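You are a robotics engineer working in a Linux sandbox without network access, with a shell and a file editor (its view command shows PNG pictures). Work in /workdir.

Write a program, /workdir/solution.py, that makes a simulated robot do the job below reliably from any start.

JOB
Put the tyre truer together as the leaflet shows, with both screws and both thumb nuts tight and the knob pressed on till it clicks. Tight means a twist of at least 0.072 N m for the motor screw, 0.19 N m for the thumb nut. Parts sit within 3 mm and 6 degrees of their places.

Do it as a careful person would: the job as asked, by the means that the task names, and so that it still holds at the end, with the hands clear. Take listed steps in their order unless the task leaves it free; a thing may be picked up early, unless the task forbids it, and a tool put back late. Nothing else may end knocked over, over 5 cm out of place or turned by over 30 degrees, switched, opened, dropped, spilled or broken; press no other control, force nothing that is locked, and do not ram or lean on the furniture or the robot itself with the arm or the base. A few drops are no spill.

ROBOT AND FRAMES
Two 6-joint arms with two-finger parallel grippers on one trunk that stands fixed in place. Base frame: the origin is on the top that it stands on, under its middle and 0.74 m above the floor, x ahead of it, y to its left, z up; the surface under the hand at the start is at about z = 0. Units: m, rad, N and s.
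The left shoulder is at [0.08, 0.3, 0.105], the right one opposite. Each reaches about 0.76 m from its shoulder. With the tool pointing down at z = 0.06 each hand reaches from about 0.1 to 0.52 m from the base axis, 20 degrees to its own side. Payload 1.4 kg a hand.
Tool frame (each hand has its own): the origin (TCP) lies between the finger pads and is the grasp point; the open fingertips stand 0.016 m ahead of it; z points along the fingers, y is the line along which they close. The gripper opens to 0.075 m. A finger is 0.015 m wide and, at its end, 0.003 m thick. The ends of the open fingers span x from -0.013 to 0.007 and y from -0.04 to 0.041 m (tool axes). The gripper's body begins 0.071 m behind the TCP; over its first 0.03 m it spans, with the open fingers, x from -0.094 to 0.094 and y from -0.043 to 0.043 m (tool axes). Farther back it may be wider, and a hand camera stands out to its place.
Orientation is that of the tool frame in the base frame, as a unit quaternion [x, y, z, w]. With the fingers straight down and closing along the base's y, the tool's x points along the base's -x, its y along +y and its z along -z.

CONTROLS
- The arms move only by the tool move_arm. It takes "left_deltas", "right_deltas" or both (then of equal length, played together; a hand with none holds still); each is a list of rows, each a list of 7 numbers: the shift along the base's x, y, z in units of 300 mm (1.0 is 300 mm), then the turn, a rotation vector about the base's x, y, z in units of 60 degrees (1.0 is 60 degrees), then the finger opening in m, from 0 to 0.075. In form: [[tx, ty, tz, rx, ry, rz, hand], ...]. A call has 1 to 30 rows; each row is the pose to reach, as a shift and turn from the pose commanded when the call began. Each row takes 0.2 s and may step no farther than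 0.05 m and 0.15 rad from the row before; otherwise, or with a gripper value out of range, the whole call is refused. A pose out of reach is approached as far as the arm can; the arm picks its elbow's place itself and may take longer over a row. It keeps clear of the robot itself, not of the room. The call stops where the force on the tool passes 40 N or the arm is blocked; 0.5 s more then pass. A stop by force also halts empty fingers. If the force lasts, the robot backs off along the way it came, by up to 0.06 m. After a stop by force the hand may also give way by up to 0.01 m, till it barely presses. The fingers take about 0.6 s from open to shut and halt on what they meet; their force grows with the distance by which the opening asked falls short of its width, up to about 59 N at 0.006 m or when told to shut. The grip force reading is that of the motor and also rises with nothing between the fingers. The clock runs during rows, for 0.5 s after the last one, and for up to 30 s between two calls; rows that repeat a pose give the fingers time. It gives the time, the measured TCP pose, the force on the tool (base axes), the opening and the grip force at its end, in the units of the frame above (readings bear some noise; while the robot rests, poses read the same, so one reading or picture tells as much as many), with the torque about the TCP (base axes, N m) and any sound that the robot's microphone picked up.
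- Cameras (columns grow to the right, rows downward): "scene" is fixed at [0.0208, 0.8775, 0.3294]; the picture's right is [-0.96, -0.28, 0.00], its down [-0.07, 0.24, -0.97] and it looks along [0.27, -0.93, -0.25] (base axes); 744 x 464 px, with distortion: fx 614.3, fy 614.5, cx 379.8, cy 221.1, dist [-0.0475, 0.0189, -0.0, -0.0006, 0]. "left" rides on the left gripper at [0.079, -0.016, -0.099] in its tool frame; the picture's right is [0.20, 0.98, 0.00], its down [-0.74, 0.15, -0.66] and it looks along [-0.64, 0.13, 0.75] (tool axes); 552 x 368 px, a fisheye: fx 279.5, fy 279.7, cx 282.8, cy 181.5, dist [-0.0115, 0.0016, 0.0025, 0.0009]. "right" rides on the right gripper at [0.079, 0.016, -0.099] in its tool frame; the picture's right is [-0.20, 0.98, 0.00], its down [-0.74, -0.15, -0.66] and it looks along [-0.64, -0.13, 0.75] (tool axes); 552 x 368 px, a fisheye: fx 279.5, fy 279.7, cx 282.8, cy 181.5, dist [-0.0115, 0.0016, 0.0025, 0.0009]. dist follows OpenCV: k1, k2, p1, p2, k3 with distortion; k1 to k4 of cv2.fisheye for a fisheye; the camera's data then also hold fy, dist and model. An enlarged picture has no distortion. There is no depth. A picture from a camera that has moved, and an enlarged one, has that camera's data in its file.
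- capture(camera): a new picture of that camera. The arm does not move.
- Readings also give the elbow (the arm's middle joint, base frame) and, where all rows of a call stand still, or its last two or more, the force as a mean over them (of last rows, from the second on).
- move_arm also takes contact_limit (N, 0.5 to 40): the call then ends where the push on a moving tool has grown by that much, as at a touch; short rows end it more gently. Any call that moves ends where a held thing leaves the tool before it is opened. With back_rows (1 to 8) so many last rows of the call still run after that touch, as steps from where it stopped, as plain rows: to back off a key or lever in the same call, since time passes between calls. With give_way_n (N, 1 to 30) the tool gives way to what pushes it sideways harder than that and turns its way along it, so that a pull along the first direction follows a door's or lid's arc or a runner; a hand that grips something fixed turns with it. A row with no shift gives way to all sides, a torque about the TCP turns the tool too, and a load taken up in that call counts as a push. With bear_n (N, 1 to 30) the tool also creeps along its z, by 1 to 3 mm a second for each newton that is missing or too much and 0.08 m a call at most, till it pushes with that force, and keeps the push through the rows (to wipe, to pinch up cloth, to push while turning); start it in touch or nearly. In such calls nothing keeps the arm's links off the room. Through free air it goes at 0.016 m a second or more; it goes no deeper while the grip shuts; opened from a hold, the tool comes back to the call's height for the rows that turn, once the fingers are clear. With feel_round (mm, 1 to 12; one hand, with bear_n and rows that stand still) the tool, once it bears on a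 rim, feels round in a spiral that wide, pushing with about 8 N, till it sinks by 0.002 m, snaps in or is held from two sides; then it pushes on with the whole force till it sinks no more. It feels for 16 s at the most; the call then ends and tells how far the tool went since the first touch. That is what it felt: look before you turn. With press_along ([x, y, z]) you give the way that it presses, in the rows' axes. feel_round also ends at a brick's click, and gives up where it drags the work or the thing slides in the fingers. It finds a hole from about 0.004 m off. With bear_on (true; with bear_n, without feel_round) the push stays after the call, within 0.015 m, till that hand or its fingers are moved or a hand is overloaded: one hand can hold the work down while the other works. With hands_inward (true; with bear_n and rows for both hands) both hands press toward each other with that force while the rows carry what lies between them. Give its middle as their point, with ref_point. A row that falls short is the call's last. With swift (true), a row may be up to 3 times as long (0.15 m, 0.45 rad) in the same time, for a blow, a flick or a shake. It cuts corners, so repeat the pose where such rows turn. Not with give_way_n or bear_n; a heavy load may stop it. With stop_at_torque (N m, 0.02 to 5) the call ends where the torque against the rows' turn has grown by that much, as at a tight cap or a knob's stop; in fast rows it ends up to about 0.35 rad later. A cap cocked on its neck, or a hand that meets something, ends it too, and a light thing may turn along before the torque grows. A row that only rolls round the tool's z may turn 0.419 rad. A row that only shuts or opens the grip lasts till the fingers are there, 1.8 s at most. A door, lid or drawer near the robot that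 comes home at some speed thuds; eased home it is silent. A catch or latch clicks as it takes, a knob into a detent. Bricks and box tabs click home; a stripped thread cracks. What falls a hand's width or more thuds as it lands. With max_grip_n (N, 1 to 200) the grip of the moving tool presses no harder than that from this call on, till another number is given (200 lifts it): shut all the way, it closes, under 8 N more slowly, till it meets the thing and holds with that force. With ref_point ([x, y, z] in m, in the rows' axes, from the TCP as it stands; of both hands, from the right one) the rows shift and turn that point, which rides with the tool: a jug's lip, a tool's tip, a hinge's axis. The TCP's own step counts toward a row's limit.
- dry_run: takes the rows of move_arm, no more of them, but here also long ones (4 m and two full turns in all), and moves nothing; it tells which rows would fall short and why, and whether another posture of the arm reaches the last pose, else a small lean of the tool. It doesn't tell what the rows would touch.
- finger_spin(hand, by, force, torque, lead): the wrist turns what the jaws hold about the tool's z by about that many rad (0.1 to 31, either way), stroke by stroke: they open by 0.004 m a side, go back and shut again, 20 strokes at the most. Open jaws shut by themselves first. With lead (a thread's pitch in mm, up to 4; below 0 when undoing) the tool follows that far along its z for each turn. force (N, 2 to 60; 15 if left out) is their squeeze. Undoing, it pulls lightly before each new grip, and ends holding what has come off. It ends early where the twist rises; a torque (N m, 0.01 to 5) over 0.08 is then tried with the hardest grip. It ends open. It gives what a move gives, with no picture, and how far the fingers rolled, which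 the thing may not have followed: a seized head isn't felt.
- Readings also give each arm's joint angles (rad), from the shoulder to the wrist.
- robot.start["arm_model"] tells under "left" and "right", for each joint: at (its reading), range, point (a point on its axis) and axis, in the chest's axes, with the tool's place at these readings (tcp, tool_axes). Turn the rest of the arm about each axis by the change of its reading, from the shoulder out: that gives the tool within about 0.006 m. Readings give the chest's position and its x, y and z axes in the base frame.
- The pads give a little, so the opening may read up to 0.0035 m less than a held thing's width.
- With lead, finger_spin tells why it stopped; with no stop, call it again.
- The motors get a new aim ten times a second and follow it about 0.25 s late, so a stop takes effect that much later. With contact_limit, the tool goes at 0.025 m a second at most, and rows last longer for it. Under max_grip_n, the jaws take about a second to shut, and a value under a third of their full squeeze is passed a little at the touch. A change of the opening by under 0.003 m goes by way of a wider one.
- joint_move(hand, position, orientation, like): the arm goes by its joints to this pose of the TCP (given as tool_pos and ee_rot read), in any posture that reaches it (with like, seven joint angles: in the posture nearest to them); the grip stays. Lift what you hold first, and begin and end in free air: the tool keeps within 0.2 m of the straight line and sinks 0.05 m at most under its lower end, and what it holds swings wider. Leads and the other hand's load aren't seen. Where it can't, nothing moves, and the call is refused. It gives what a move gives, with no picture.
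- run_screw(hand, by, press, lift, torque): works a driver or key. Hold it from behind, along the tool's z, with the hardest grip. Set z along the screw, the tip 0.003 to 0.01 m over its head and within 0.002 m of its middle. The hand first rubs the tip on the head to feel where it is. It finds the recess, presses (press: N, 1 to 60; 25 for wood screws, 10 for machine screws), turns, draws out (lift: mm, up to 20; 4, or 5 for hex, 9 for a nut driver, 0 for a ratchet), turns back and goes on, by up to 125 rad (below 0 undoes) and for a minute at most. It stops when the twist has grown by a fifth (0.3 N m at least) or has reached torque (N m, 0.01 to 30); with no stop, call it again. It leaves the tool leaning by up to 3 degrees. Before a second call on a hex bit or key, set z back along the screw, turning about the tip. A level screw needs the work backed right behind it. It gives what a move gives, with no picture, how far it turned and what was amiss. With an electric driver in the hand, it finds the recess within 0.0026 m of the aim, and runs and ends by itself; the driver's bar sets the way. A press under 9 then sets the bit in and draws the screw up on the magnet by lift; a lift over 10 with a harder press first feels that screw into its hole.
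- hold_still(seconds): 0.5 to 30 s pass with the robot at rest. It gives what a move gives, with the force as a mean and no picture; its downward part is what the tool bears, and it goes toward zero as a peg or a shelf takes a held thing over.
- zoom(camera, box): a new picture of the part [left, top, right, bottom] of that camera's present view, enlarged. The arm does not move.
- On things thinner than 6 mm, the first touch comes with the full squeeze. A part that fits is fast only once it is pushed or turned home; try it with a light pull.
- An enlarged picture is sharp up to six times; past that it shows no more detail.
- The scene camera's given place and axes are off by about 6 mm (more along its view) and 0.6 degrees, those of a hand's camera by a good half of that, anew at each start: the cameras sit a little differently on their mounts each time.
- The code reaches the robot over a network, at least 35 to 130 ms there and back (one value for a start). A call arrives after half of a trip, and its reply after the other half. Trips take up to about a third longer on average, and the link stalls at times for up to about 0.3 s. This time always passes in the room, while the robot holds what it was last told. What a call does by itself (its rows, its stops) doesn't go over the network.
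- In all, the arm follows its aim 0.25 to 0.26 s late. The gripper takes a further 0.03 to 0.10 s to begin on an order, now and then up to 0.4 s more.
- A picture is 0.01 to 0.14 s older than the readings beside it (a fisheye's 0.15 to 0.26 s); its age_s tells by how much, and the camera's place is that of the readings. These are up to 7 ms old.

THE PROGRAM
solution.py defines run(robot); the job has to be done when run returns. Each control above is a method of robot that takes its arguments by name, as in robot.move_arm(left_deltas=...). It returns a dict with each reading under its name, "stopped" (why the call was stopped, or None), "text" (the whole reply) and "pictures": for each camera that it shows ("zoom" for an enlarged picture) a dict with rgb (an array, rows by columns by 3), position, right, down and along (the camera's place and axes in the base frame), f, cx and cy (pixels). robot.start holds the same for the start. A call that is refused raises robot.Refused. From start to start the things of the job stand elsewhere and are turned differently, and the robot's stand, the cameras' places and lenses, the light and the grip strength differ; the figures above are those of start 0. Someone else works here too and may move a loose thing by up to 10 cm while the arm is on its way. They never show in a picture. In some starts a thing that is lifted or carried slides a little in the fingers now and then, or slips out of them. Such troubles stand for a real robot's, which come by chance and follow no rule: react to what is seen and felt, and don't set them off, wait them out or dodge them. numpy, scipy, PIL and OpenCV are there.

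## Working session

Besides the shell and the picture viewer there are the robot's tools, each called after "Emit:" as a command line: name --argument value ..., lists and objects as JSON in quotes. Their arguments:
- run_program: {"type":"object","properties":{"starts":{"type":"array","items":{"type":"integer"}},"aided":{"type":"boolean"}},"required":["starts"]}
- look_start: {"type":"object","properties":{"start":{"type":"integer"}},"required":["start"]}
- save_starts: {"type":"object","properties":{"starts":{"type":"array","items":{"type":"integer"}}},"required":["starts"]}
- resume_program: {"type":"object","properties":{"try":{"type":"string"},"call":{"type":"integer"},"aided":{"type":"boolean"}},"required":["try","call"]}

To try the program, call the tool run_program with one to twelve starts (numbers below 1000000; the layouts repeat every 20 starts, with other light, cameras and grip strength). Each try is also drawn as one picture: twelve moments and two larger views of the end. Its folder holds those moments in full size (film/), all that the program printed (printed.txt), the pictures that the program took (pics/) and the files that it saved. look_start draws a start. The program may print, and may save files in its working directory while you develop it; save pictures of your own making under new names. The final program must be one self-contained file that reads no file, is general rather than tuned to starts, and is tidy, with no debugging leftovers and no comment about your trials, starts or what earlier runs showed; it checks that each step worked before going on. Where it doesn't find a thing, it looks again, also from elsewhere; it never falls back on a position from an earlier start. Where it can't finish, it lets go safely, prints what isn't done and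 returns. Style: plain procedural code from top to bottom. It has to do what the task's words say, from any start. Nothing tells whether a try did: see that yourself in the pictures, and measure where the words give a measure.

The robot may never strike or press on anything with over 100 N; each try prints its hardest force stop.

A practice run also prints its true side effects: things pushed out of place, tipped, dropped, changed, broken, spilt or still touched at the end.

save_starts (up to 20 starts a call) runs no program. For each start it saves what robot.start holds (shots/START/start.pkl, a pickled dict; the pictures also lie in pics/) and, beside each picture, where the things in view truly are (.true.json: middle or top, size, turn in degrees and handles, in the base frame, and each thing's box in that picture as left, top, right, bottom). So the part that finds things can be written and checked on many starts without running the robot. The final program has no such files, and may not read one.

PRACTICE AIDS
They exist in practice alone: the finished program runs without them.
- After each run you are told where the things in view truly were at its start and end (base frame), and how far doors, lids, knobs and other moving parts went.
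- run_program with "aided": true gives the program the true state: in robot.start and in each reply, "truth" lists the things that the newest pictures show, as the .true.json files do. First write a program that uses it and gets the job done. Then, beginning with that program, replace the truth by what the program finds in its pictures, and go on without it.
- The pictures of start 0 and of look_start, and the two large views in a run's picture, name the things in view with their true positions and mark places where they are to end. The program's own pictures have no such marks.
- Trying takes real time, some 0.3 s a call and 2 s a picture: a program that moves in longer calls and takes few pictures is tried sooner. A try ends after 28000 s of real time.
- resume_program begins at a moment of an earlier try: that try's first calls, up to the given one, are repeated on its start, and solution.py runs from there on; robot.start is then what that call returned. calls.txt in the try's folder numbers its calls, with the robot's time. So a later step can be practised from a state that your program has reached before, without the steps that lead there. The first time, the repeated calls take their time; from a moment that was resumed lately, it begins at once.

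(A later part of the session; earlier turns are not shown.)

```bash
cd /workdir && sed -n 1500,1942p solution.py
```

```text
            return
        for hand in SIDE:
            use(hand)
            pics = pics[-33:] + tour(hand, np.array(VIEWS) + shift, 0.15)
    spot_things(pics, SURE - 0.1, True)
    if world['bed'] is None:
        raise Trouble('the bed was not found')


def middle_of(kind, O):
    """The middle of a part at a pose, and its radius."""
    P = span(MODEL[kind])
    middle = (P.min(0) + P.max(0)) / 2
    return apply(O, middle), norm(P - middle).max()


def close_up(hand, kind, O):
    """A wide picture and an enlarged one of where a part is expected."""
    middle, radius = middle_of(kind, O)
    return [fix(hand), look_at(hand, middle, 1.1 * radius + 0.012)]


def follow_bed(pics, others, reach=3):
    """Bring the bed's pose up to date."""
    spread, reaches = [0.003, 0.003, 0, 0, 0, 0.03], np.geomspace(reach, 0.4, 6)
    O, share = fit_edges(pics, assembly(), world['bed'], spread, reaches, others, 1.5 * MM)
    if share < 0.5:
        O, share = max((O, share), refit_bed(pics, world['bed'], others), key=lambda fit: fit[1])
    if share < 0.4:
        raise Trouble('the bed is not where it was')
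    world['bed'] = O


# ---------------------------------------------------------------- taking and putting

def look_again(hand, part, any_way=False):
    """Bring a lying part's pose up to date; False if it is turned otherwise than it was."""
    kind, old, others = part['kind'], part['pose'], scene(part)
    pics, middle = close_up(hand, kind, old), middle_of(kind, old)[0][:2]
    O, share = refit(kind, pics[1:], old, others, any_way)
    for R in rests(kind) if any_way and kind in FALLEN else ():
        guess = find(kind, R, pics[1:], middle - 0.012, middle + 0.012, others)[0]
        other, better = (O, share) if guess is None else refit(kind, pics[1:], guess, others)
        if better > share + 0.08:
            O, share = other, better
    if share < 0.45:
        raise Trouble(f'the {kind} is not where it was')
    part['pose'] = O
    return norm(offset(O, old)[3:]) < 0.2


def look_in_hand(pic, load):
    """Bring a held part's pose in the tool's axes up to date; False if it is in view and yet not found."""
    model, gap = MODEL[load['part']['kind']], middle_of(load['part']['kind'], load['held'])[1] / 25
    own, others = [dict(pic, T=arms[pic['hand']]['mount'])], [(assembly(), inv(tool_of(pic)) @ world['bed'])]
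    shown, whole = [len(seen_edges(own[0], model, load['held'], things, gap)[0]) for things in (others, [])]
    if shown < 0.7 * whole:
        return True
    spread, reaches = [0.002, 0.001, 0.0005, 0.02, 0.05, 0.02], (2.5, 1.8, 1.3, 1, 0.7, 0.5, 0.4)
    held, share = fit_edges(own, model, load['held'], spread, reaches, others, gap, load['anchor'])
    if share < 0.6:
        step = np.clip(0.75 * gap, 0.6 * MM, 1.5 * MM)
        tries = [swung(shifted(load['held'], np.array([x, 0, z]) * step), np.array([0, 0, 0.012]), [0, pitch, 0])
                 for x in range(-8, 9) for z in range(-3, 14) for pitch in np.linspace(-0.4, 0.4, 21)]
        slid = search_edges(own, model, tries, others, gap, 0.6 * step / MM)
        slid, better = fit_edges(own, model, slid, np.add(spread, [0, 0, step, 0, 0, 0]), reaches[2:], others, gap)
        if better > max(share + 0.12, 0.55):
            held, share, load['anchor'] = slid, better, slid
    if share > 0.42:
        load['held'] = held
    return share > 0.42


def take(hand, part, width, G, opening):
    """Grip a lying part with the tool at G in its axes; False if it lies otherwise than planned for."""
    kind = part['kind']
    hover_over(hand, part['pose'] @ G, opening)
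    if not look_again(hand, part, True):
        return False
    top = apply(part['pose'], span(MODEL[kind]))[:, 2].max()
    lift = np.clip(top + 0.003 - apply(part['pose'] @ G, [0, 0, 0.0155])[2], 0.008, 0.016)
    line_up(hand, shifted(part['pose'] @ G, UP * (lift + 0.003)))
    for attempt in range(5):
        come_down(hand, part['pose'] @ G, lift)
        if not look_again(hand, part):
            return False
        error = correct(hand, part['pose'] @ G, 0.7)
        if norm(error[:2]) < 0.0011 + 0.0004 * attempt and abs(error[2]) < 0.0014 + 0.0003 * attempt:
            break
    else:
        raise Trouble(f'the fingers did not get round the {kind}')
    set_jaws(hand, 0, 5, max_grip_n=200)
    if not holds(hand, width):
        set_jaws(hand, opening)
        raise Trouble(f'the fingers did not grip the {kind}')
    pics = close_up(hand, kind, part['pose'])
    held = nudge(np.eye(4), offset(inv(tool_pose(hand)) @ part['pose'] @ G, np.eye(4)) * [1, 0, 1, 0, 1, 0]) @ inv(G)
    load = dict(part=part, width=width, held=held, anchor=held)
    if not look_in_hand(pics[1], load):
        set_jaws(hand, opening)
        raise Trouble(f'the {kind} does not sit well in the fingers')
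    arms[hand]['load'] = dict(load, anchor=load['held'])
    return True


def let_go(hand, slack):
    arm = arms[hand]
    load, arm['load'] = arm['load'], None
    load['part']['pose'] = tool_pose(hand) @ load['held']
    set_jaws(hand, load['width'] + slack)
    glide(hand, [shifted(arm['aim'], UP * 0.012)])


def set_down(hand, S):
    """Put the held part on the mat at the pose S."""
    load = arms[hand]['load']
    kind = load['part']['kind']
    hover_over(hand, S @ inv(load['held']))
    look_in_hand(close_up(hand, kind, tool_pose(hand) @ load['held'])[1], load)
    T = S @ inv(load['held'])
    line_up(hand, shifted(T, UP * 0.007))
    for press in (0.002, 0.004, 0.007):
        come_down(hand, shifted(T, -UP * press), 0.01)
        fix(hand)
        if tool_pose(hand)[2, 3] < T[2, 3] + 0.0007:
            break
    let_go(hand, 0.011)
    load['part']['pose'] = grounded(MODEL[kind], pose(S[:3, :3], load['part']['pose'][:3, 3]))


def study(hand, load):
    """Measure the bed and the held part afresh; the part's pose and the enlarged picture."""
    kind = load['part']['kind']
    pics = close_up(hand, kind, tool_pose(hand) @ load['held'])
    if not look_in_hand(pics[1], load):
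        raise Trouble(f'the {kind} has moved in the fingers')
    follow_bed(pics, [(MODEL[kind], tool_pose(hand) @ load['held'])])
    return tool_pose(hand) @ load['held'], pics[1]


def clicked():
    return 'snap' in link['heard'] or 'click' in link['heard']


def put_in(hand, at):
    """Bring the held part on to its pins, or into its hole, and push it down to where it is let go."""
    arm = arms[hand]
    load, kind = arm['load'], arm['load']['part']['kind']
    mouth, release, slack = np.array(FIT[kind]) * MM
    dip = min(0.006, mouth - release + 0.002)

    def tool_at(height):
        return shifted(world['bed'] @ at, UP * height) @ inv(load['held'])

    above = hover_over(hand, tool_at(mouth))
    link['heard'] = ''
    study(hand, load)
    if above[2, 3] > tool_at(mouth + 0.02)[2, 3]:
        line_up(hand, raised(hand, tool_at(mouth), above[2, 3] - 0.008))
    for _ in range(2):
        line_up(hand, tool_at(mouth + 0.005))
    study(hand, load)
    bed, usual = world['bed'], arm['lead'].copy()
    for attempt in range(24):
        seek = 0.0004 * np.sqrt(max(attempt - 3, 0)) * rz(2.4 * attempt)[:, 0]
        come_down(hand, shifted(tool_at(mouth - dip), seek), dip + 0.007)
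        O, pic = study(hand, load)
        rim = shifted(world['bed'] @ at, UP * mouth)
        if O[2, 3] < rim[2, 3] - min(0.002, 0.6 * (mouth - release)):
            break
        if norm(offset(world['bed'], bed)[:3]) > 0.003 or O[2, 3] > rim[2, 3] + 0.008:
            raise Trouble(f'the {kind} has met something on its way in')
        if O[2, 3] > rim[2, 3] + 0.001 and attempt % 3 == 0:
            arm['lead'][2] = max(arm['lead'][2] - 0.002, -0.006)
        elif O[2, 3] > rim[2, 3] + 0.001:
            ray = O[:3, 3] - pic['T'][:3, 3]
            O = shifted(O, ray * (rim[2, 3] - O[2, 3]) / ray[2])
            load['held'] = load['anchor'] = inv(tool_pose(hand)) @ O
        arm['lead'] += offset(shifted(rim, seek), O) * [0.7, 0.7, 0, 0.5, 0.5, 0.5]
        arm['lead'][:2] = np.clip(arm['lead'][:2], usual[:2] - 0.006, usual[:2] + 0.006)
    else:
        raise Trouble(f'the {kind} would not go in')
    for press in (0.002, 0.005, 0.009, 0.014):
        goal = arm['aim'].copy()
        goal[2, 3] = command(hand, tool_at(release - press))[2, 3]
        glide(hand, [goal, goal], step=0.003)
        check_load(hand)
        O, _ = study(hand, load)
        height = (O - world['bed'] @ at)[2, 3]
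        if clicked() if kind == 'knob' else height < release + 0.001 or kind in STROKE:
            break
    glide(hand, [shifted(arm['aim'], UP * (press - 0.002))] * 2)
    let_go(hand, slack)


def find_on_pins(pic, kind, at, low, high):
    """A part's pose between two heights over its seat and the share of its edges that fit; off centre only if need be."""
    model, seat, others = MODEL[kind], world['bed'] @ at, [(assembly(), world['bed'])]
    gap, free, fits = middle_of(kind, at)[1] / 25, 0.0 if kind in STROKE else 0.05, []
    spread, reaches = [0.0003, 0.0003, 0.003, free, free, free / 5], (1.5, 1, 0.7, 0.5, 0.4)[2 * (free == 0):]
    for aside, doubt in ((0, 0.0), (0.0016, 0.1)):
        tries = [shifted(seat, [*xy, z])
                 for xy in lattice([-aside] * 2, [aside] * 2, 0.0004) for z in np.arange(low, high, 0.0003)]
        O, share = fit_edges([pic], model, search_edges([pic], model, tries, others, gap), spread, reaches, others, gap)
        fits.append((O, share - doubt))
        if share > 0.7:
            break
    return max(fits, key=lambda fit: fit[1])


def height_over_seat(hand, part, at, low, high):
    """Measure how far a part on its pins stands over its seat, at the corner that is farthest off."""
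    kind, model = part['kind'], MODEL[part['kind']]
    O = shifted(world['bed'] @ at, UP * (low + high) / 2)
    pics = close_up(hand, kind, O)
    follow_bed(pics, [(model, O)], 2)
    O, share = find_on_pins(pics[1], kind, at, low, high)
    if share < 0.42:
        world['placed'] = None
        raise Trouble(f'the {kind} is not on its pins')
    part['pose'], world['released'] = O, part
    return (apply(O, span(model)) - apply(world['bed'] @ at, span(model)))[:, 2].max()


# ---------------------------------------------------------------- turning screws and nuts

# For running a part down: the squeeze (N) and the twist (N m) that ends a stroke. For drawing it tight: the angle of
# a step, the twist that it needs, and by how much the steps' noisy readings must exceed that in sum.
TWIST = {'screw': (55, 0.1, 0.1, 0.08, 0.25), 'nut': (30, 0.15, 0.035, 0.2, 0.45)}


def twist(hand):
    return reading(hand, 'wrist_torque')[2]


def draw_tight(hand, aims, width, needed, enough):
    """Turn on step by step with the hardest grip; True once the twist has stayed over the needed one for long enough."""
    set_jaws(hand, 0, 2, max_grip_n=200)
    surplus = 0.0
    for aim in aims:
        if not glide(hand, [aim]) or not holds(hand, width):
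            return False
        surplus = max(0.0, surplus + twist(hand) - needed)
        if surplus > enough:
            return True
    return False


def swing_back(hand, arc, lift):
    """Go back with open jaws, lift over the poses of a stroke, and down to the first of them."""
    back = [command(hand, shifted(T, UP * lift)) for T in arc[::-1]]
    down = [command(hand, shifted(arc[0], UP * lift * u)) for u in ((1, 0.7, 0.4, 0.2, 0, 0) if lift else (0,))]
    for _ in range(3):
        here = int(np.argmin([norm(offset(T, arms[hand]['aim'])[3:]) for T in back]))
        if glide(hand, [back[here], *back[here:], *down]):
            return
    raise Trouble('the arm was stopped on its way')


def tighten(part, at):
    """Turn a screw or a nut down stroke by stroke, and draw it tight."""
    kind = part['kind']
    (opening, lift), height = np.array(STROKE[kind][2:4]) * MM, FIT[kind][1] * MM
    squeeze, ending, step, needed, enough = TWIST[kind]
    strokes = plan_strokes(kind, world['bed'] @ at, obstacles(scene(part)))
    if strokes is None:
        raise Trouble(f'no hand can turn the {kind}')
    hand, G, sweep = strokes
    arm, press = arms[hand], 0.001 if kind == 'screw' else 0.003

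    def arc(up=0.0, angles=np.linspace(0, sweep, int(sweep / 0.135) + 2)):
        rise = np.clip(height - 0.0015, -0.0005, 0.003) if kind == 'screw' else max(height, 0)
        return [shifted(world['bed'] @ at @ pose(rz(-a)) @ G, UP * (rise + up)) for a in angles]

    hover_over(hand, arc()[0], opening)
    height = height_over_seat(hand, part, at, -0.002, FIT[kind][0] * MM + 0.002)
    for _ in range(2):
        line_up(hand, arc(0.012)[0])
    come_down(hand, arc()[0], 0.012)
    usual, heights, free, resisted = arm['lead'].copy(), [], [0.06], False
    blind_start = not in_sight(hand, arc()[0], kind, world['bed'] @ at)
    while len(heights) < 9 or heights[-9] - height > 0.0003:
        if blind_start:
            follow_bed([fix(hand)], [(MODEL[kind], part['pose'])], 2)
        else:
            height = height_over_seat(hand, part, at, height - 0.0015, height + 0.001)
        heights.append(height)
        for _ in range(3):
            error = correct(hand, arc()[0], 0.5)
            arm['lead'] = usual + np.clip(arm['lead'] - usual, -0.0025, 0.0025)
            if norm(error[:2]) < 0.003 and -0.002 < error[2] < 0.0025:
                break
            come_down(hand, arc()[0], 0.008)
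            fix(hand)
        low, stalled = height < 0.0018, len(heights) > 2 and heights[-3] - height < 0.0002
        if low and (resisted or stalled):
            aims = [command(hand, T) for T in arc(-press / 2, np.arange(step, min(sweep, 1.15), step))]
            tight, resisted = draw_tight(hand, aims, GRASPS[kind][0]['width'], np.median(free) + needed, enough), False
            if tight:
                print(f'The {kind} is tight at about {twist(hand) - np.median(free):.2f} N m.')
                set_jaws(hand, opening, 2)
                return True
        else:
            aims = [arm['aim']] * 2 + [command(hand, T) for T in arc(-press)[1:]]
            whole = glide(hand, aims + aims[-1:], 0, max_grip_n=squeeze, stop_at_torque=ending if low else 0.3)
            resisted = not whole or twist(hand) > np.median(free) + 0.07
            free += [twist(hand)] * (not resisted)
        set_jaws(hand, opening, 2)
        if blind_start:
            swing_back(hand, arc(lift)[::-1], 0)
            height = height_over_seat(hand, part, at, height - 0.0015, height + 0.001)
        swing_back(hand, arc(), lift)
    raise Trouble(f'the {kind} did not get tight')


# ---------------------------------------------------------------- the job

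def make_room(part):
    """Move the nearest loose part away from one that no hand can get at."""
    def apart(other):
        return room(apply(part['pose'], shell(MODEL[part['kind']])), obstacles([(MODEL[other['kind']], other['pose'])]), 0.1)

    for other in sorted((other for other in world['loose'] if other is not part and apart(other) < 0.06), key=apart):
        kind = other['kind']
        takes = options(kind, other['pose'], TO_TAKE, 0.025, obstacles(scene(other)), ways(kind, 'fit', 'shift'))
        if takes:
            (hand, i), (_, G, opening) = min(takes.items(), key=lambda item: item[1][0])
            world['choice'] = kind, hand, i
            if take(hand, other, GRASPS[kind][i]['width'], G, opening):
                put_aside(hand)
            world['choice'] = None
            return
    raise Trouble(f"no hand can bring the {part['kind']} to its place")


def carry(part, at):
    """Take a part to its seat, or to a place on the mat where it can be taken better."""
    kind, route = part['kind'], plan(part, world['bed'] @ at)
    if not route:
        return make_room(part)
    hand, i, (_, G, opening), (_, H, _), stage = route
    world['choice'] = kind, hand, i
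    if take(hand, part, GRASPS[kind][i]['width'], G, opening):
        load = arms[hand]['load']
        load['held'] = load['anchor'] = load['held'] @ G @ inv(H)
        if stage is not None:
            set_down(hand, stage)
        else:
            put_in(hand, at)
            world.update(placed=part, released=part)
            part.update(hand=hand, grasp=H)
    world['choice'] = None


def is_seated(part, at):
    """Look from above whether a part that needs no turning has gone all the way down."""
    kind, hand = part['kind'], part['hand']
    hover_over(hand, shifted(world['bed'] @ at @ part['grasp'], UP * FIT[kind][1] * MM), arms[hand]['jaws'])
    height = height_over_seat(hand, part, at, -0.002, FIT[kind][0] * MM + 0.002)
    return height < 0.0025 and (kind != 'knob' or clicked())


def fit(kind, at):
    """One of the leaflet's steps, or what is left to do of it."""
    for _ in range(12):
        part = world['placed'] or next((part for part in world['loose'] if part['kind'] == kind), None)
        if part is None or missing(kind):
            raise Trouble(f'a {kind} was not found')
        if not world['placed']:
            carry(part, at)
        elif tighten(part, at) if kind in STROKE else is_seated(part, at):
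            world.update(placed=None, released=None, loose=[other for other in world['loose'] if other is not part])
            world['fitted'].append((kind, at))
            return
        else:
            world['placed'] = None
    raise Trouble(f'the {kind} could not be seated')


def put_aside(hand):
    """Set the held part down where there is room for it: upright if that can be done, else as it hangs in the fingers."""
    load = arms[hand]['load']
    kind, near = load['part']['kind'], surroundings(hand)
    for R, lift in [*[(R, 0) for R in rests(kind)], (FLIP @ load['held'][:3, :3], 0.004)]:
        places = [shifted(S, UP * lift) for spot in resting_places(kind, R, ALL_ROUND[::2], near) for S in spot]
        costs = [effort(hand, S @ inv(load['held']), load['width'] + 0.011, 0.025, near) for S in places]
        if min(costs, default=np.inf) < np.inf:
            return set_down(hand, places[np.argmin(costs)])
    raise Trouble(f'there is no room to put the {kind} down')


def free_hands():
    """Put down what the hands hold, and take them out of the way."""
    for hand, arm in arms.items():
        if arm['load']:
            put_aside(hand)
        elif not arm['parked']:
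            set_jaws(hand, max(arm['jaws'], reading(hand, 'finger_gap') + 0.006))
    for hand in SIDE:
        park(hand)


def start_afresh(at):
    """Find everything anew. A part that was let go at its seat and shows nowhere else gets a second look there."""
    free_hands()
    pics, released = [pic for hand in SIDE for pic in tour(hand, VIEWS, 0.17)], world['released']
    world.update(bed=None, released=None, loose=[world['placed']] if world['placed'] else [])
    if not spot_things(pics, SURE, True):
        if released and missing(released['kind']):
            world['placed'] = released
            world['loose'].append(released)
        search_all(pics, True)
    if world['placed']:
        world['placed']['pose'] = world['bed'] @ at


def do_step(kind, at):
    for attempt in range(6):
        try:
            if attempt:
                start_afresh(at)
            return fit(kind, at)
        except (Trouble, link['robot'].Refused) as trouble:
            reason = str(trouble)
            print(f'Setback with the {kind}: {reason}.')
            world['failed'].append(world['choice'])
            world['choice'] = None
    raise Trouble(reason)


def run(robot):
    connect(robot)
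    try:
        search_all(first_look())
        for kind, at in STEPS:
            do_step(kind, at)
    except (Trouble, robot.Refused) as trouble:
        print(f"Not done: {', '.join(kind for kind, _ in STEPS[len(world['fitted']):])} ({trouble}).")
    for _ in range(3):
        try:
            return free_hands()
        except (Trouble, robot.Refused) as trouble:
            print(f'The hands are not clear yet ({trouble}).')
```

```bash
cd /workdir && sed -n 725,815p solution.py; sed -n 1070,1290p solution.py
```

```text
def set_jaws(hand, jaws, rows=3, **options):
    play(hand, [arms[hand]['aim']] * rows, jaws, **options)


# ---------------------------------------------------------------- the kit (mm; each part stands on z = 0)

def mirrored(make):
    return [solid for s in (-1, 1) for solid in make(s)]


def dowel(at):
    return [rod(2, at, 16, 25, 2.5, look='metal'), rod(2, at, 25, 27, 2.5, 1.3, 'metal')]


def post(s):
    y = sorted((21 * s, 31 * s))
    return [box(-18.8, 6, *y, 16, 39.7, 'red'), box(-18.8, -13.3, *y, 39.7, 46, 'red'), box(-8.5, 6, *y, 39.7, 46, 'red'),
            rod(2, (-1, 26 * s), 46, 73.2, 2.5, look='metal'), rod(2, (-1, 26 * s), 73.2, 74, 2.5, 2.15, 'metal')]


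def wheel(s):
    return [rod(0, (0, 15.8), *sorted((31.5 * s, 36 * s)), 4.3, look='metal'),
            rod(0, (0, 15.8), *sorted((36 * s, 47 * s)), 11.3, look='dark')]


MODEL = {
    'bed': [box(-66, 66, -82, 82, 0, 16, 'metal'), box(20, 59, 36, 78, 16, 35.5, 'dark'),
            rod(2, (39, 57), 35.5, 44, 3, look='metal'), rod(2, (39, 57), 44, 46, 3, 1.8, 'metal'),
            hole((52, -18), 16, 2.3), hole((52, -58), 16, 2.3), *mirrored(post),
            *dowel((20, -62)), *dowel((52, -38)), *dowel((-36, 38)), *dowel((-36, -38))],
    'knob': [rod(2, (0, 0), 0, 16, 11, look='metal')],
    'motor': [box(-32, 32, -41.3, 8, 0, 4.5, 'red'), *[hole(at, 4.5, 2.7) for at in ((-20, 0), (0, 0), (20, 0), (24, -32))],
              box(-28, 6, -37.5, -20.5, 4.5, 17.6, 'red'), rod(0, (-29, 26), -41.3, -34.8, 17.6, look='metal'),
              rod(0, (-29, 26), -30, -22, 14.1, look='metal'), rod(0, (-29, 26), -22, -2, 14.2, look='yellow'),
              rod(0, (-29, 26), -2, 6, 14.1, look='metal'), rod(0, (-29, 26), 6, 12, 13.4, look='dark')],
    'screw': [rod(2, (0, 0), 0, 1, 1.5, 2.5, 'vague'), rod(2, (0, 0), 1, 10.8, 2.55, look='metal'),
              rod(2, (0, 0), 10.8, 13.8, 4.5, look='metal'), rod(2, (0, 0), 13.8, 15, 4.5, 3.63, 'metal'),
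              hole((0, 0), 15, 2.88)],
    'spindle': [rod(0, (0, 15.8), -3.2, 3.2, 15.8, look='metal'), rod(0, (0, 15.8), -31.5, 31.5, 2, look='metal'),
                *mirrored(wheel)],
    'clamp': [box(-35, 35, -12.5, 12.5, 12.1, 18.7, 'red'), box(-32, -20, -12, 12, 0, 12.1, 'red'),
              box(20, 32, -12, 12, 0, 12.1, 'red'), hole((-26, 5.5), 18.7, 2.8), hole((26, 5.5), 18.7, 2.8)],
    'nut': [rod(2, (0, 0), 0, 4, 6.25, look='brass'), rod(2, (0, 0), 4, 14.2, 12.3, look='brass'),
            hole((0, 0), 14.2, 2.5), hole((0, 0), 0, 2.5, -1)],
    'block': [box(-54, 54, -9.4, 9.4, 0, 37.5, 'dark'), box(-54, -30, -0.4, 13.7, 12, 38.3, 'orange'),
              box(30, 54, -0.4, 13.7, 12, 38.3, 'orange')],
}
# A point on the axis of each round part, and that axis.
ROUND = {'knob': ((0, 0, 0), UP), 'screw': ((0, 0, 0), UP), 'nut': ((0, 0, 0), UP), 'spindle': ((0, 0, 15.8 * MM), (1, 0, 0))}
# The ways in which a part may lie when it has fallen over, from the nearest to upright on.
FALLEN = {'screw': [ry(1.37)], 'nut': [ry(0.57), ry(np.pi / 2), ry(np.pi)]}
# Parts that look much the same when they are turned half round a point at this height on their axis.
REVERSIBLE = {'clamp': 9.2 * MM, 'nut': 9.1 * MM}
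BOARD = np.array([0.165, 0.43])
# On and round the board: the screwdriver in its stand, three holders, the leaflet and the walls.
FIXTURES = [box(-2.5, 42.5, 267.5, 312.5, 0, 33), rod(2, (19, 294), 33, 97, 20), box(-82, -58, 121, 189, 0, 5),
            box(67, 83, -221, -213, 0, 24), box(67, 83, -177, -169, 0, 24),
            hull([(x, y, z) for y in (-250, 250) for x, z in ((170, -6), (363, 260), (400, -6))]),
            box(-400, 500, -700, -590, -6, 900), box(370, 500, -700, 700, -6, 900)]
# The robot's own feet and mast, in the base frame.
FEET = [rod(2, (30, 0), 0, 70, 52), rod(2, (30, 0), 70, 500, 25), *mirrored(lambda s: [
    box(20, 100, 300 * s - 102, 300 * s + 102, 0, 8), rod(2, (60, 300 * s), 0, 60, 45), rod(2, (60, 300 * s), 60, 170, 68)])]


def rests(kind):
    return [np.eye(3), *FALLEN.get(kind, [])]


def on_bed(x, y, z, degrees=-90):
    return pose(rz(np.radians(degrees)), np.array([x, y, z]) * MM)


# The leaflet's steps: each part with its seat on the bed.
STEPS = [('knob', on_bed(39, 57, 36.2)), ('motor', on_bed(52, -38, 16)), ('screw', on_bed(52, -18, 10)),
         ('screw', on_bed(52, -58, 10)), ('spindle', on_bed(-10.9, 0, 25.9)), ('clamp', on_bed(-6.5, 0, 47.8)),
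         ('nut', on_bed(-1, 26, 67)), ('nut', on_bed(-1, -26, 67)), ('block', on_bed(-37.7, 0, 16))]


# ---------------------------------------------------------------- finding the parts

# Log of red over green, of blue over green and of brightness, each against the mat's; then their spreads.
LOOKS = {'mat': (0.02, 0.01, -0.05, 0.09, 0.05, 0.45), 'wood': (0.69, -0.05, 0.05, 0.055, 0.05, 0.4),
         'metal': (0.48, 0.19, 0.15, 0.08, 0.07, 0.45), 'dark': (0.44, 0.21, -0.95, 0.14, 0.08, 0.4),
         'brass': (0.6, -0.27, -0.05, 0.07, 0.08, 0.6), 'yellow': (0.65, -0.65, 0.25, 0.08, 0.15, 0.4),
         'orange': (0.88, -0.29, -0.1, 0.06, 0.07, 0.4), 'red': (1.55, 0.1, -0.9, 0.25, 0.12, 0.7)}
SHADES = [*LOOKS, 'other', 'covered']
ALIKE = [{'metal', 'dark'}, {'brass', 'yellow'}, {'brass', 'metal'}]
BODY = [box(-94, 9, -62, 62, -108, -55), box(-94, -25, -50, 50, -170, -108)]


# ---------------------------------------------------------------- choosing grasps

LEANS = (0, 0.15, -0.15, 0.3, -0.3, 0.45, 0.6)
ALL_ROUND = np.arange(24) * np.pi / 12
ALONG, ACROSS = (0, np.pi), (np.pi / 2, -np.pi / 2)


def pinch(at, yaw, lean, depth, aside=0.0):
    """Tool pose in a part's axes at which the fingertips reach depth past the point at (all in mm)."""
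    return hand_pose(np.array(at) * MM, yaw, lean, yaw) @ pose(p=np.array([-aside, 0, depth - 15.5]) * MM)


def grasp(width, at, depth, yaws, leans, cost=0.0, aside=0.0, use='fit'):
    """Tool poses that the part's symmetry makes one and the same grasp.

    use: to 'fit' the part, to 'raise' it when it has fallen over, or to 'shift' it as it lies.
    """
    poses = [pinch(at, yaw, lean, depth, aside) for yaw in yaws for lean in leans]
    return dict(width=width * MM, cost=cost, use=use, poses=poses)


def end_to_end(yaw):
    """The grasp of a fallen screw between its head and its tip."""
    R = FALLEN['screw'][0]
    G = pose(R.T) @ pinch(R @ [0, 0, 7.5], yaw, 0, 1.7)
    return dict(width=15.5 * MM, cost=1.5, use='shift', poses=[pose(rz(roll)) @ G for roll in ALL_ROUND])


GRASPS = {
    'knob': [grasp(22, (0, 0, 11), 5, ALL_ROUND, [lean]) for lean in LEANS],
    'motor': [grasp(53.3, (-14.65, -29, 26), 5.6, [yaw], [lean]) for yaw in ACROSS for lean in LEANS]
    + [grasp(28, (-12, -29, 26), 5, [yaw], [lean], 0.5) for yaw in ALONG for lean in LEANS],
    'screw': [grasp(9, (0, 0, 12.3), 3.3, ALL_ROUND, [lean]) for lean in LEANS]
    + [grasp(9, (0, 0, 12.3), 1.4, ALL_ROUND, [lean], 0, -3 * np.sign(lean), 'raise') for lean in (0.74, 0.8, -0.58, -0.64)]
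    + [grasp(9, (0, 0, 12.3), 2.2, ALL_ROUND, [lean], 0, 0, 'shift') for lean in (1.37, -1.37)]
    + [grasp(9, (0, 0, 12.3), 1.6, ALL_ROUND, [lean], 0, 2.5, 'shift') for lean in (-1.05, 1.69)]
    + [grasp(9, (0, 0, 12.3), 1.4, ALL_ROUND, [lean], 0.5, 3, 'shift') for lean in (-0.85, 1.89)]
    + [end_to_end(yaw) for yaw in ACROSS],
    'spindle': [grasp(6.4, (0, 0, 15.8), -5, ACROSS, LEANS)]
    + [grasp(31.6, (0, 0, 15.8), 4, ALONG, [lean], 1.0) for lean in LEANS],
    'clamp': [grasp(25, (x, 0, 15.4), 3, [yaw], [lean], abs(x) / 60) for x in (0, -12, 12) for yaw in ALONG for lean in LEANS],
    'nut': [grasp(24.6, (0, 0, 10), 4, ALL_ROUND, [lean]) for lean in LEANS]
    + [grasp(24.6, (0, 0, 10), 3, ALL_ROUND, [lean], 0, 0, 'raise') for lean in (0.75, 0.45, -0.45, -0.6)]
    + [grasp(24.6, (0, 0, 9), 3, ALL_ROUND, [lean], 0, 0, 'raise') for lean in (1, 1.2, -1, -1.2)]
    + [grasp(24.6, (0, 0, 9), 3, ALL_ROUND, [lean], 0, 0, 'shift') for lean in (1.57, 1.9, -1.57, -1.9)]
    + [grasp(24.6, (0, 0, 7), 1.5, ALL_ROUND, [lean], 0, 0, 'shift') for lean in (2.6, -2.45)],
    'block': [grasp(18.8, (x, 0, 35.5), 3, [yaw], [lean], abs(x) / 60) for x in (0, -15, 15) for yaw in ALONG for lean in LEANS],
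}
# Heights over a part's seat (mm) at which it meets its pins and at which it is let go, and how far the jaws open then.
FIT = {'knob': (9.8, 0, 10), 'motor': (11, 0, 10), 'screw': (10.8, 5.7, 5), 'spindle': (8.6, 0, 8), 'clamp': (26.2, 4.2, 6),
       'nut': (7, 5.7, 12), 'block': (11, 5, 3)}


def finger_points(stations, gap):
    """Points on the outside of the finger on the side of +y, closed."""
    z, *sizes = np.array(FINGER[::-1]).T
    P = []
    for level in stations:
        x0, x1, thick = [np.interp(level, z, size) for size in sizes]
        P += [(x, y, level) for x in np.linspace(x0, x1, int((x1 - x0) / gap) + 2) for y in (0, thick)]
    return np.array(P) * MM


FINGER_POINTS = [finger_points(np.linspace(16.5, -9, 11), 2.5), finger_points(np.linspace(-14, -50, 8), 6)]
# The gripper's body, the wrist, and the camera on its stalk.
BODY_POINTS = [shell([box(-94, 9, -45, 45, -101, -55)], 0.012), shell([rod(2, (-44, 0), -250, -101, 48)], 0.03),
               shell([box(9, 98, -36, 36, -135, -82)], 0.015)]


def hand_points(opening):
    return [np.vstack([(P + [0, opening / 2, 0]) * [1, s, 1] for s in (-1, 1)]) for P in FINGER_POINTS] + BODY_POINTS


def clearance(clouds, T, near, most=0.008):
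    """The least distance to the obstacles and the least height over the ground of points that ride on the tool."""
    height = np.inf
    for P in [apply(T, cloud) for cloud in clouds]:
        most, height = room(P, near, most), min(height, (P[:, 2] - ground(P)).min())
    return most, height


def effort(hand, T, opening, lift, near):
    """How awkward it is to work at the pose T and up to lift over it; inf where that can't be done."""
    free = spare(hand, T)
    free = min(free, spare(hand, shifted(T, UP * lift + 0.003 * outward(hand, T)))) if free > 0.04 else free
    if free < 0.04:
        return np.inf
    clouds = hand_points(opening)
    clear, height = clearance(clouds, T, near)
    if clear < 0.7 * MM or height < MM:
        return np.inf
    clear = min(clear, clearance(clouds[:2], shifted(T, UP * 0.012), near)[0], clearance(clouds[1:], T, near)[1])
    return (3 * (1 - clear / 0.008) ** 2 + max(0, 1 - free / 0.2) ** 2 + 2 * np.arccos(min(-T[2, 2], 1)) ** 2
            + (norm(T[:2, 3] - shoulder(hand)[:2]) / 0.52) ** 6)


def in_sight(hand, T, kind, O):
    """Whether the hand's camera, with the tool at T, sees most of the top of a part at O past the things on the bed."""
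    P = span(MODEL[kind])
    top = apply(O, P[P[:, 2] > P[:, 2].max() - 0.1 * MM])
    return hidden(assembly(), world['bed'], (T @ arms[hand]['mount'])[:3, 3], top, 2 * MM).mean() < 0.3


def grasp_effort(hand, kind, O, G, opening, lift, near):
    cost = effort(hand, O @ G, opening, lift, near)
    return cost + (cost < np.inf and kind == 'screw' and not in_sight(hand, O @ G, kind, O))


def ways(kind, *uses):
    return [(hand, i) for hand in SIDE for i, entry in enumerate(GRASPS[kind]) if entry['use'] in uses]


def options(kind, O, slack, lift, near, among):
    """For each hand and grasp that can hold the part at O: the least effort, its tool pose in the part's axes, the opening."""
    found = {}
    for hand, i in among:
        entry = GRASPS[kind][i]
        for extra, cost in slack:
            opening, cost = min(entry['width'] + extra, OPEN), cost + entry['cost'] + world['failed'].count((kind, hand, i))
            best = min([(grasp_effort(hand, kind, O, G, opening, lift, near) + cost, G, opening) for G in entry['poses']],
                       key=lambda option: option[0])
            if best[0] < found.get((hand, i), [np.inf])[0]:
                found[hand, i] = best
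            if best[0] < 1.5:
                break
    return found


# How much wider than the part the jaws may stand to take it, and the cost of that.
TO_TAKE = ((0.016, 0), (0.011, 0.3), (0.007, 1.0))
# Tilts at which a fallen part may be put down when no hand can stand it up in one go.
HALFWAY = {'screw': (1.37,), 'nut': (0.57, np.pi / 2, 1.82)}


def resting_places(kind, R, yaws, near):
    """Poses on the mat with room for a part that is turned by R and then by the yaws: a list for each of a few spots."""
    rest, centre = standing(MODEL[kind], R), world['board'][:2, 3]
    P = apply(rest, shell(MODEL[kind], 0.008))
    slim, radius = np.abs(P[:, :2]).max(0).min() + 0.008, norm(P[:, :2]).max()
    spots = [(room(np.array([[*p, MAT_Z + 0.003]]), near, radius + 0.045), *p)
             for p in lattice(centre - BOARD + slim, centre + BOARD - slim, 0.0125)]
    chosen = []
    for _, x, y in sorted((abs(x - 0.27) + 0.3 * abs(y) - 6 * clear, x, y) for clear, x, y in spots if clear > slim):
        if len(chosen) < 7 and all(np.hypot(x - p[0], y - p[1]) > 0.08 for p in chosen):
            chosen.append((x, y))
            poses = [pose(rz(yaw), [x, y, MAT_Z]) @ rest for yaw in yaws]
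            yield [S for S in poses if room(apply(S, P), near) > 0.008 and off_board(apply(S, P)).max() < -0.003]


def handiest(found):
    return dict(sorted(found.items(), key=lambda item: item[1][0])[:8])


def by_way_of_mat(kind, R, takes, onward, near):
    """The best route that puts a part down, turned by R, where one of the onward grasps can take it; a cost comes first."""
    best, floor = (np.inf,), min(t[0] for t in takes.values()) + 2 * min(p[0] for p in onward.values())
    yaws = [0] if kind in ('knob', 'screw', 'nut') and R[2, 2] == 1 else ALL_ROUND[::2]
    for places in resting_places(kind, R, yaws, near):
        for S in places:
            again = options(kind, S, TO_TAKE[:1], 0.025, near, onward)
            downs = options(kind, S, TO_TAKE[1:2], 0.025, near, takes) if again else {}
            for key in downs:
                cost = takes[key][0] + downs[key][0] + min(again[k][0] + 2 * onward[k][0] for k in again)
                if cost < best[0]:
                    best = cost, *key, takes[key], downs[key], S
        if best[0] < floor + 1.5:
            break
    return best


def plan(part, seat):
    """The next carry toward a seat, if any: the hand, its grasp, how it takes the part and lets go, and where if not there."""
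    kind, O, near = part['kind'], part['pose'], obstacles(scene(part))
    (mouth, release, slack), fallen = np.array(FIT[kind]) * MM, tilt(O) > 0.3
    takes = options(kind, O, TO_TAKE, 0.025, near, ways(kind, 'fit', 'raise') if fallen else ways(kind, 'fit'))
    puts = options(kind, shifted(seat, UP * release), [(slack, 0)], mouth - release + 0.012, near, ways(kind, 'fit'))
    routes = [(takes[key][0] + 2 * puts[key][0], *key, takes[key], puts[key], None) for key in takes if key in puts]
    best, detour = min(routes, key=lambda route: route[0], default=(np.inf,)), 5 if kind == 'screw' else 1.5
    if takes and puts and best[0] > min(t[0] for t in takes.values()) + 2 * min(p[0] for p in puts.values()) + detour + 0.5:
        route = by_way_of_mat(kind, np.eye(3), handiest(takes), handiest(puts), near)
        best = route if route[0] + detour < best[0] else best
    if best[0] == np.inf and fallen:
        takes = options(kind, O, TO_TAKE, 0.014, near, ways(kind, 'raise', 'shift'))
        for angle in HALFWAY.get(kind, ()):
            if takes and best[0] == np.inf and tilt(O) - angle < 1.4:
                best = by_way_of_mat(kind, ry(angle), takes, dict.fromkeys(ways(kind, 'raise'), (0.5,)), near)
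    return best[1:]


# Turning by strokes: the height on the seated part down to which the fingers reach, how far aside on the pads its axis
# lies, the opening and the lift for going back (all in mm), and the leans to choose from.
STROKE = {'screw': (11, 2, 13.5, 9, (0.1, 0.18, 0.26)), 'nut': (5, -3, 40, 0, (0, 0.1, 0.2, 0.3, 0.4))}


def plan_strokes(kind, seat, near):
    """The hand, the tool's pose in the seat's axes at the start of a clockwise stroke, and the stroke's angle."""
    level, aside, opening, lift, leans = STROKE[kind]
    shut, wide = hand_points(GRASPS[kind][0]['width']), hand_points(opening * MM)
    headroom, step, best = UP * (lift + FIT[kind][1]) * MM, np.pi / 24, (0, None)
    for hand in SIDE:
        for lean in leans:
            G = pinch((0, 0, 0), 0, lean, 1, aside)
            G = shifted(G, UP * (level * MM - apply(G, shut[0])[:, 2].min()))
            poses = [shifted(seat @ pose(rz(-i * step)) @ G, UP * 0.002) for i in range(48)]
            passes = [min(spare(hand, T), spare(hand, shifted(T, headroom + 0.003 * outward(hand, T)))) > 0.05
                      and min(clearance(shut, T, near)[0], clearance(wide, shifted(T, UP * lift * MM), near)[0]) > 0.5 * MM
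                      for T in poses] * 2
            ends = [ok and clearance(wide, T, near, 0.0015)[0] for ok, T in zip(passes, poses)] * 2
            sees = [ok and in_sight(hand, T, kind, seat) for ok, T in zip(passes, poses)] * 2
            for first, n in [(first, n) for first in range(48) for n in range(4, 27)]:
                worth = n * (1 - 0.6 * lean) * max(sees[first], 0.9 * sees[first + n]) * (1 + 120 * ends[first])
                if worth > best[0] and min(ends[first], ends[first + n]) > 0 and all(passes[first:first + n]):
                    best = worth, (hand, pose(rz(-first * step)) @ G, n * step)
    return best[1]


# ---------------------------------------------------------------- getting about

def raised(hand, T, z):
    """T lifted to the height z and tipped outward as little as the arm needs."""
    tries = (pose(turn(-lean * sideways(hand, T)) @ T[:3, :3], [*T[:2, 3], z]) for lean in np.arange(0, 1.2, 0.03))
```

```bash
cd /workdir && cat tmp/an148.py; cat exp/dev.py; cat exp/r3.py; ls runs | tail -30
```

```text
from sv import *
import glob,os
s=pickle.load(open('/workdir/data/sv/state0.pkl','rb'));arms.update(s['arms']);mat.update(s['mat'])
run,bedxy,ids,h=sys.argv[1],eval(sys.argv[2]),eval(sys.argv[3]),'right'
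world.update(board=None,bed=None,fitted=list(STEPS[:7]),loose=[])
def rd(n):
    j=json.load(open(f'/workdir/runs/{run}/pics/{n}_zoom.json'));u,_,v=np.linalg.svd(np.array([j['right'],j['down'],j['along']]).T)
    return dict(rgb=cv2.imread(f'/workdir/runs/{run}/pics/{n}_zoom.png')[...,::-1].copy(),f=j['f'],cx=j['cx'],cy=j['cy'],T=pose(u@v,j['position']),hand=h,fingers=[])
origin=np.array(bedxy[2:4]); bed=pose(rz(np.radians(bedxy[4])),[*bedxy[:2],MAT_Z]); ims=[]; D=None
for n in ids:
    w,z=rd(n-1),rd(n); T0=w['T'] if D is None else D@w['T']
    f=fit_grid(w,T0,origin)
    T=f[0] if f else T0; D=T@inv(w['T']); w['T']=T; z['T']=D@z['T']
    # nut, free fit
    d=z['T'][:3,:3]@np.r_[(np.array([265,290])-[z['cx'],z['cy']])/z['f'],1]; d/=norm(d); best=(None,0)
    for r in (0.125,0.135,0.145):
        O=pose(p=z['T'][:3,3]+d*r-[0,0,0.009])
        O=search_edges([z],MODEL['nut'],[swung(shifted(O,z['T'][:3,:3]@[*q,0]),O[:3,3]+[0,0,.009],z['T'][:3,0]*a) for q in lattice([-.004]*2,[.004]*2,.0004) for a in np.linspace(-.3,.3,7)],(),.6*MM,.3)
        best=max(best,fit_edges([z],MODEL['nut'],O,[.01]*3+[.2,.2,.01],np.geomspace(1.5,.4,12),(),.57*MM),key=lambda f:f[1])
    O=best[0]; oth=[(MODEL['nut'],O),(BODY+finger_solids(0.024),T@inv(arms[h]['mount']))]
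    if n==ids[0]: bed,sh=refit_bed([w,z],bed,oth)
    bed,sh=fit_edges([w,z],assembly(),bed,[.003,.003,0,0,0,.03],np.geomspace(2,.4,6),oth,1.5*MM)
    rim=shifted(bed@STEPS[7][1],UP*0.007)
    print(n,bool(f),'bed',offset(bed,np.eye(4))[[0,1,5]]*1e3,round(sh,2),'nut-rim',(O[:3,3]-rim[:3,3])*1e3,'axis',O[:3,2],round(best[1],2),'range',round(norm(O[:3,3]-T[:3,3])*1e3,1),'ray',(O[:3,3]-T[:3,3])/norm(O[:3,3]-T[:3,3]),'cam',(T[:3,3]-bed[:3,3])*1e3)
    ims.append(crop(z,O[:3,3],.025,[(MODEL['nut'],O),(assembly(),bed)],375))
while len(ims)%4: ims.append(ims[0]*0)
cv2.imwrite('a.png',np.vstack([np.hstack(ims[i:i+4]) for i in range(0,len(ims),4)])[...,::-1])
def heading(T): return np.arctan2(T[1, 0], T[0, 0])
import pickle, time, traceback, os
np.set_printoptions(precision=2, suppress=True, linewidth=200)
LOG = open('log.txt', 'w', buffering=1)
PICF = open('pics.pkl', 'wb')
T0 = time.time()
NP = [0]
def say(*a): print(round(time.time() - T0), *[round(float(x), 2) if isinstance(x, (float, np.floating)) else x for x in a], file=LOG)
def keep(pic, tag, *fits):
    q = {k: v for k, v in pic.items() if k not in ('tone', 'shades', 'rgb')}
    q.update(png=cv2.imencode('.png', pic['rgb'])[1], tag=tag, fits=fits, mount=arms[pic['hand']]['mount'], world=pickle.dumps(world), n=NP[0])
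    pickle.dump(q, PICF); PICF.flush(); LOG.write(f'                                   pic {NP[0]} {tag}\n') if tag in ('lost',) else None; NP[0] += 1
class Counting:
    def __init__(self, robot): self.robot, self.n, self.start, self.Refused = robot, 0, robot.start, robot.Refused
    def __getattr__(self, name):
        def call(**k):
            self.n += 1; return getattr(self.robot, name)(**k)
        return call
def checkpoint(name):
    r = link['robot']; r.n += 0
    link['reply'] = r.hold_still(seconds=0.5)
    pickle.dump(dict(arms=arms, mat=mat, world=world), open(name + '.pkl', 'wb')); say('CHECKPOINT', name, 'call', r.n, 't', link['reply']['t'], 'pic', NP[0], 'cpu', time.process_time())
def restore(robot, path):
    link.update(robot=robot, reply=robot.start); s = pickle.load(open(path, 'rb')); arms.update(s['arms']); mat.update(s['mat']); world.update(s['world'])
final_run = run
main = final_run
def run(robot):
    try: main(Counting(robot))
    except Exception: say(traceback.format_exc())
    say('END t', link['reply']['t'], 'cpu', time.process_time())
def fresh(robot, done):
    pics = {h: robot.capture(camera=h) for h in SIDE}
    robot.start = dict(robot.hold_still(seconds=0.5), pictures={h: pics[h]['pictures'][h] for h in SIDE})
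    connect(robot)
    for h in SIDE: arms[h]['jaws'] = OPEN
    pics = first_look()
    world['fitted'] = list(STEPS[:done])
    search_all(pics, True)
    checkpoint('survey')

def nut(): return next(p for p in world['loose'] if p['kind'] == 'nut')

def forced(angle):
    for _ in range(3):
        part = nut(); near = obstacles(scene(part))
        if tilt(part['pose']) > angle - 0.2: return
        takes = options('nut', part['pose'], TO_TAKE, 0.025, near, ways('nut', 'fit', 'raise', 'shift'))
        route = by_way_of_mat('nut', ry(angle), takes, dict.fromkeys(takes, (0.5,)), near)
        if route[0] == np.inf: return say('no route')
        _, hand, i, (_, G, opening), (_, H, _), stage = route
        say('PLAN forced', angle, hand, i, stage[:3, 3] * 1e3)
        if take(hand, part, GRASPS['nut'][i]['width'], G, opening):
            load = arms[hand]['load']
            load['held'] = load['anchor'] = load['held'] @ G @ inv(H)
            return set_down(hand, stage)

def main(robot):
    global put_in
    fresh(robot, 7)
    kind, at = STEPS[7]
    real = put_in
    for trial in range(2):
        try:
            if trial:
                part = nut(); near = obstacles(scene(part))
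                takes = options('nut', part['pose'], TO_TAKE, 0.025, near, ways('nut', 'fit', 'raise'))
                _, hand, i, (_, G, opening), (_, H, _), stage = by_way_of_mat('nut', ry(1.3), takes, dict.fromkeys(takes, (0.5,)), near)
                if take(hand, part, GRASPS['nut'][i]['width'], G, opening):
                    load = arms[hand]['load']
                    load['held'] = load['anchor'] = load['held'] @ G @ inv(H)
                    set_down(hand, stage)
                start_afresh(at)
            forced(2.5)
        except Trouble as t:
            say('TROUBLE', t)
        start_afresh(at)
        checkpoint(f'flipped{trial}')
        put_in = real if trial else (lambda hand, at: put_aside(hand))
        for i in range(9):
            try:
                carry(nut(), at)
            except Trouble as t:
                say('TROUBLE', t); start_afresh(at)
            if world['placed']: break
        if not trial: world.update(placed=None, released=None)
        checkpoint(f'raised{trial}')
    free_hands()
046_start94
046_start95
046_start99
047_start111
047_start112
047_start113
047_start114
047_start115
047_start116
047_start118
047_start119
047_start120
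047_start123
047_start124
047_start128
048_start111
049_start113
050_start113
051_start121
051_start125
051_start126
051_start129
051_start130
051_start131
051_start132
051_start133
051_start134
051_start135
051_start136
051_start148
```

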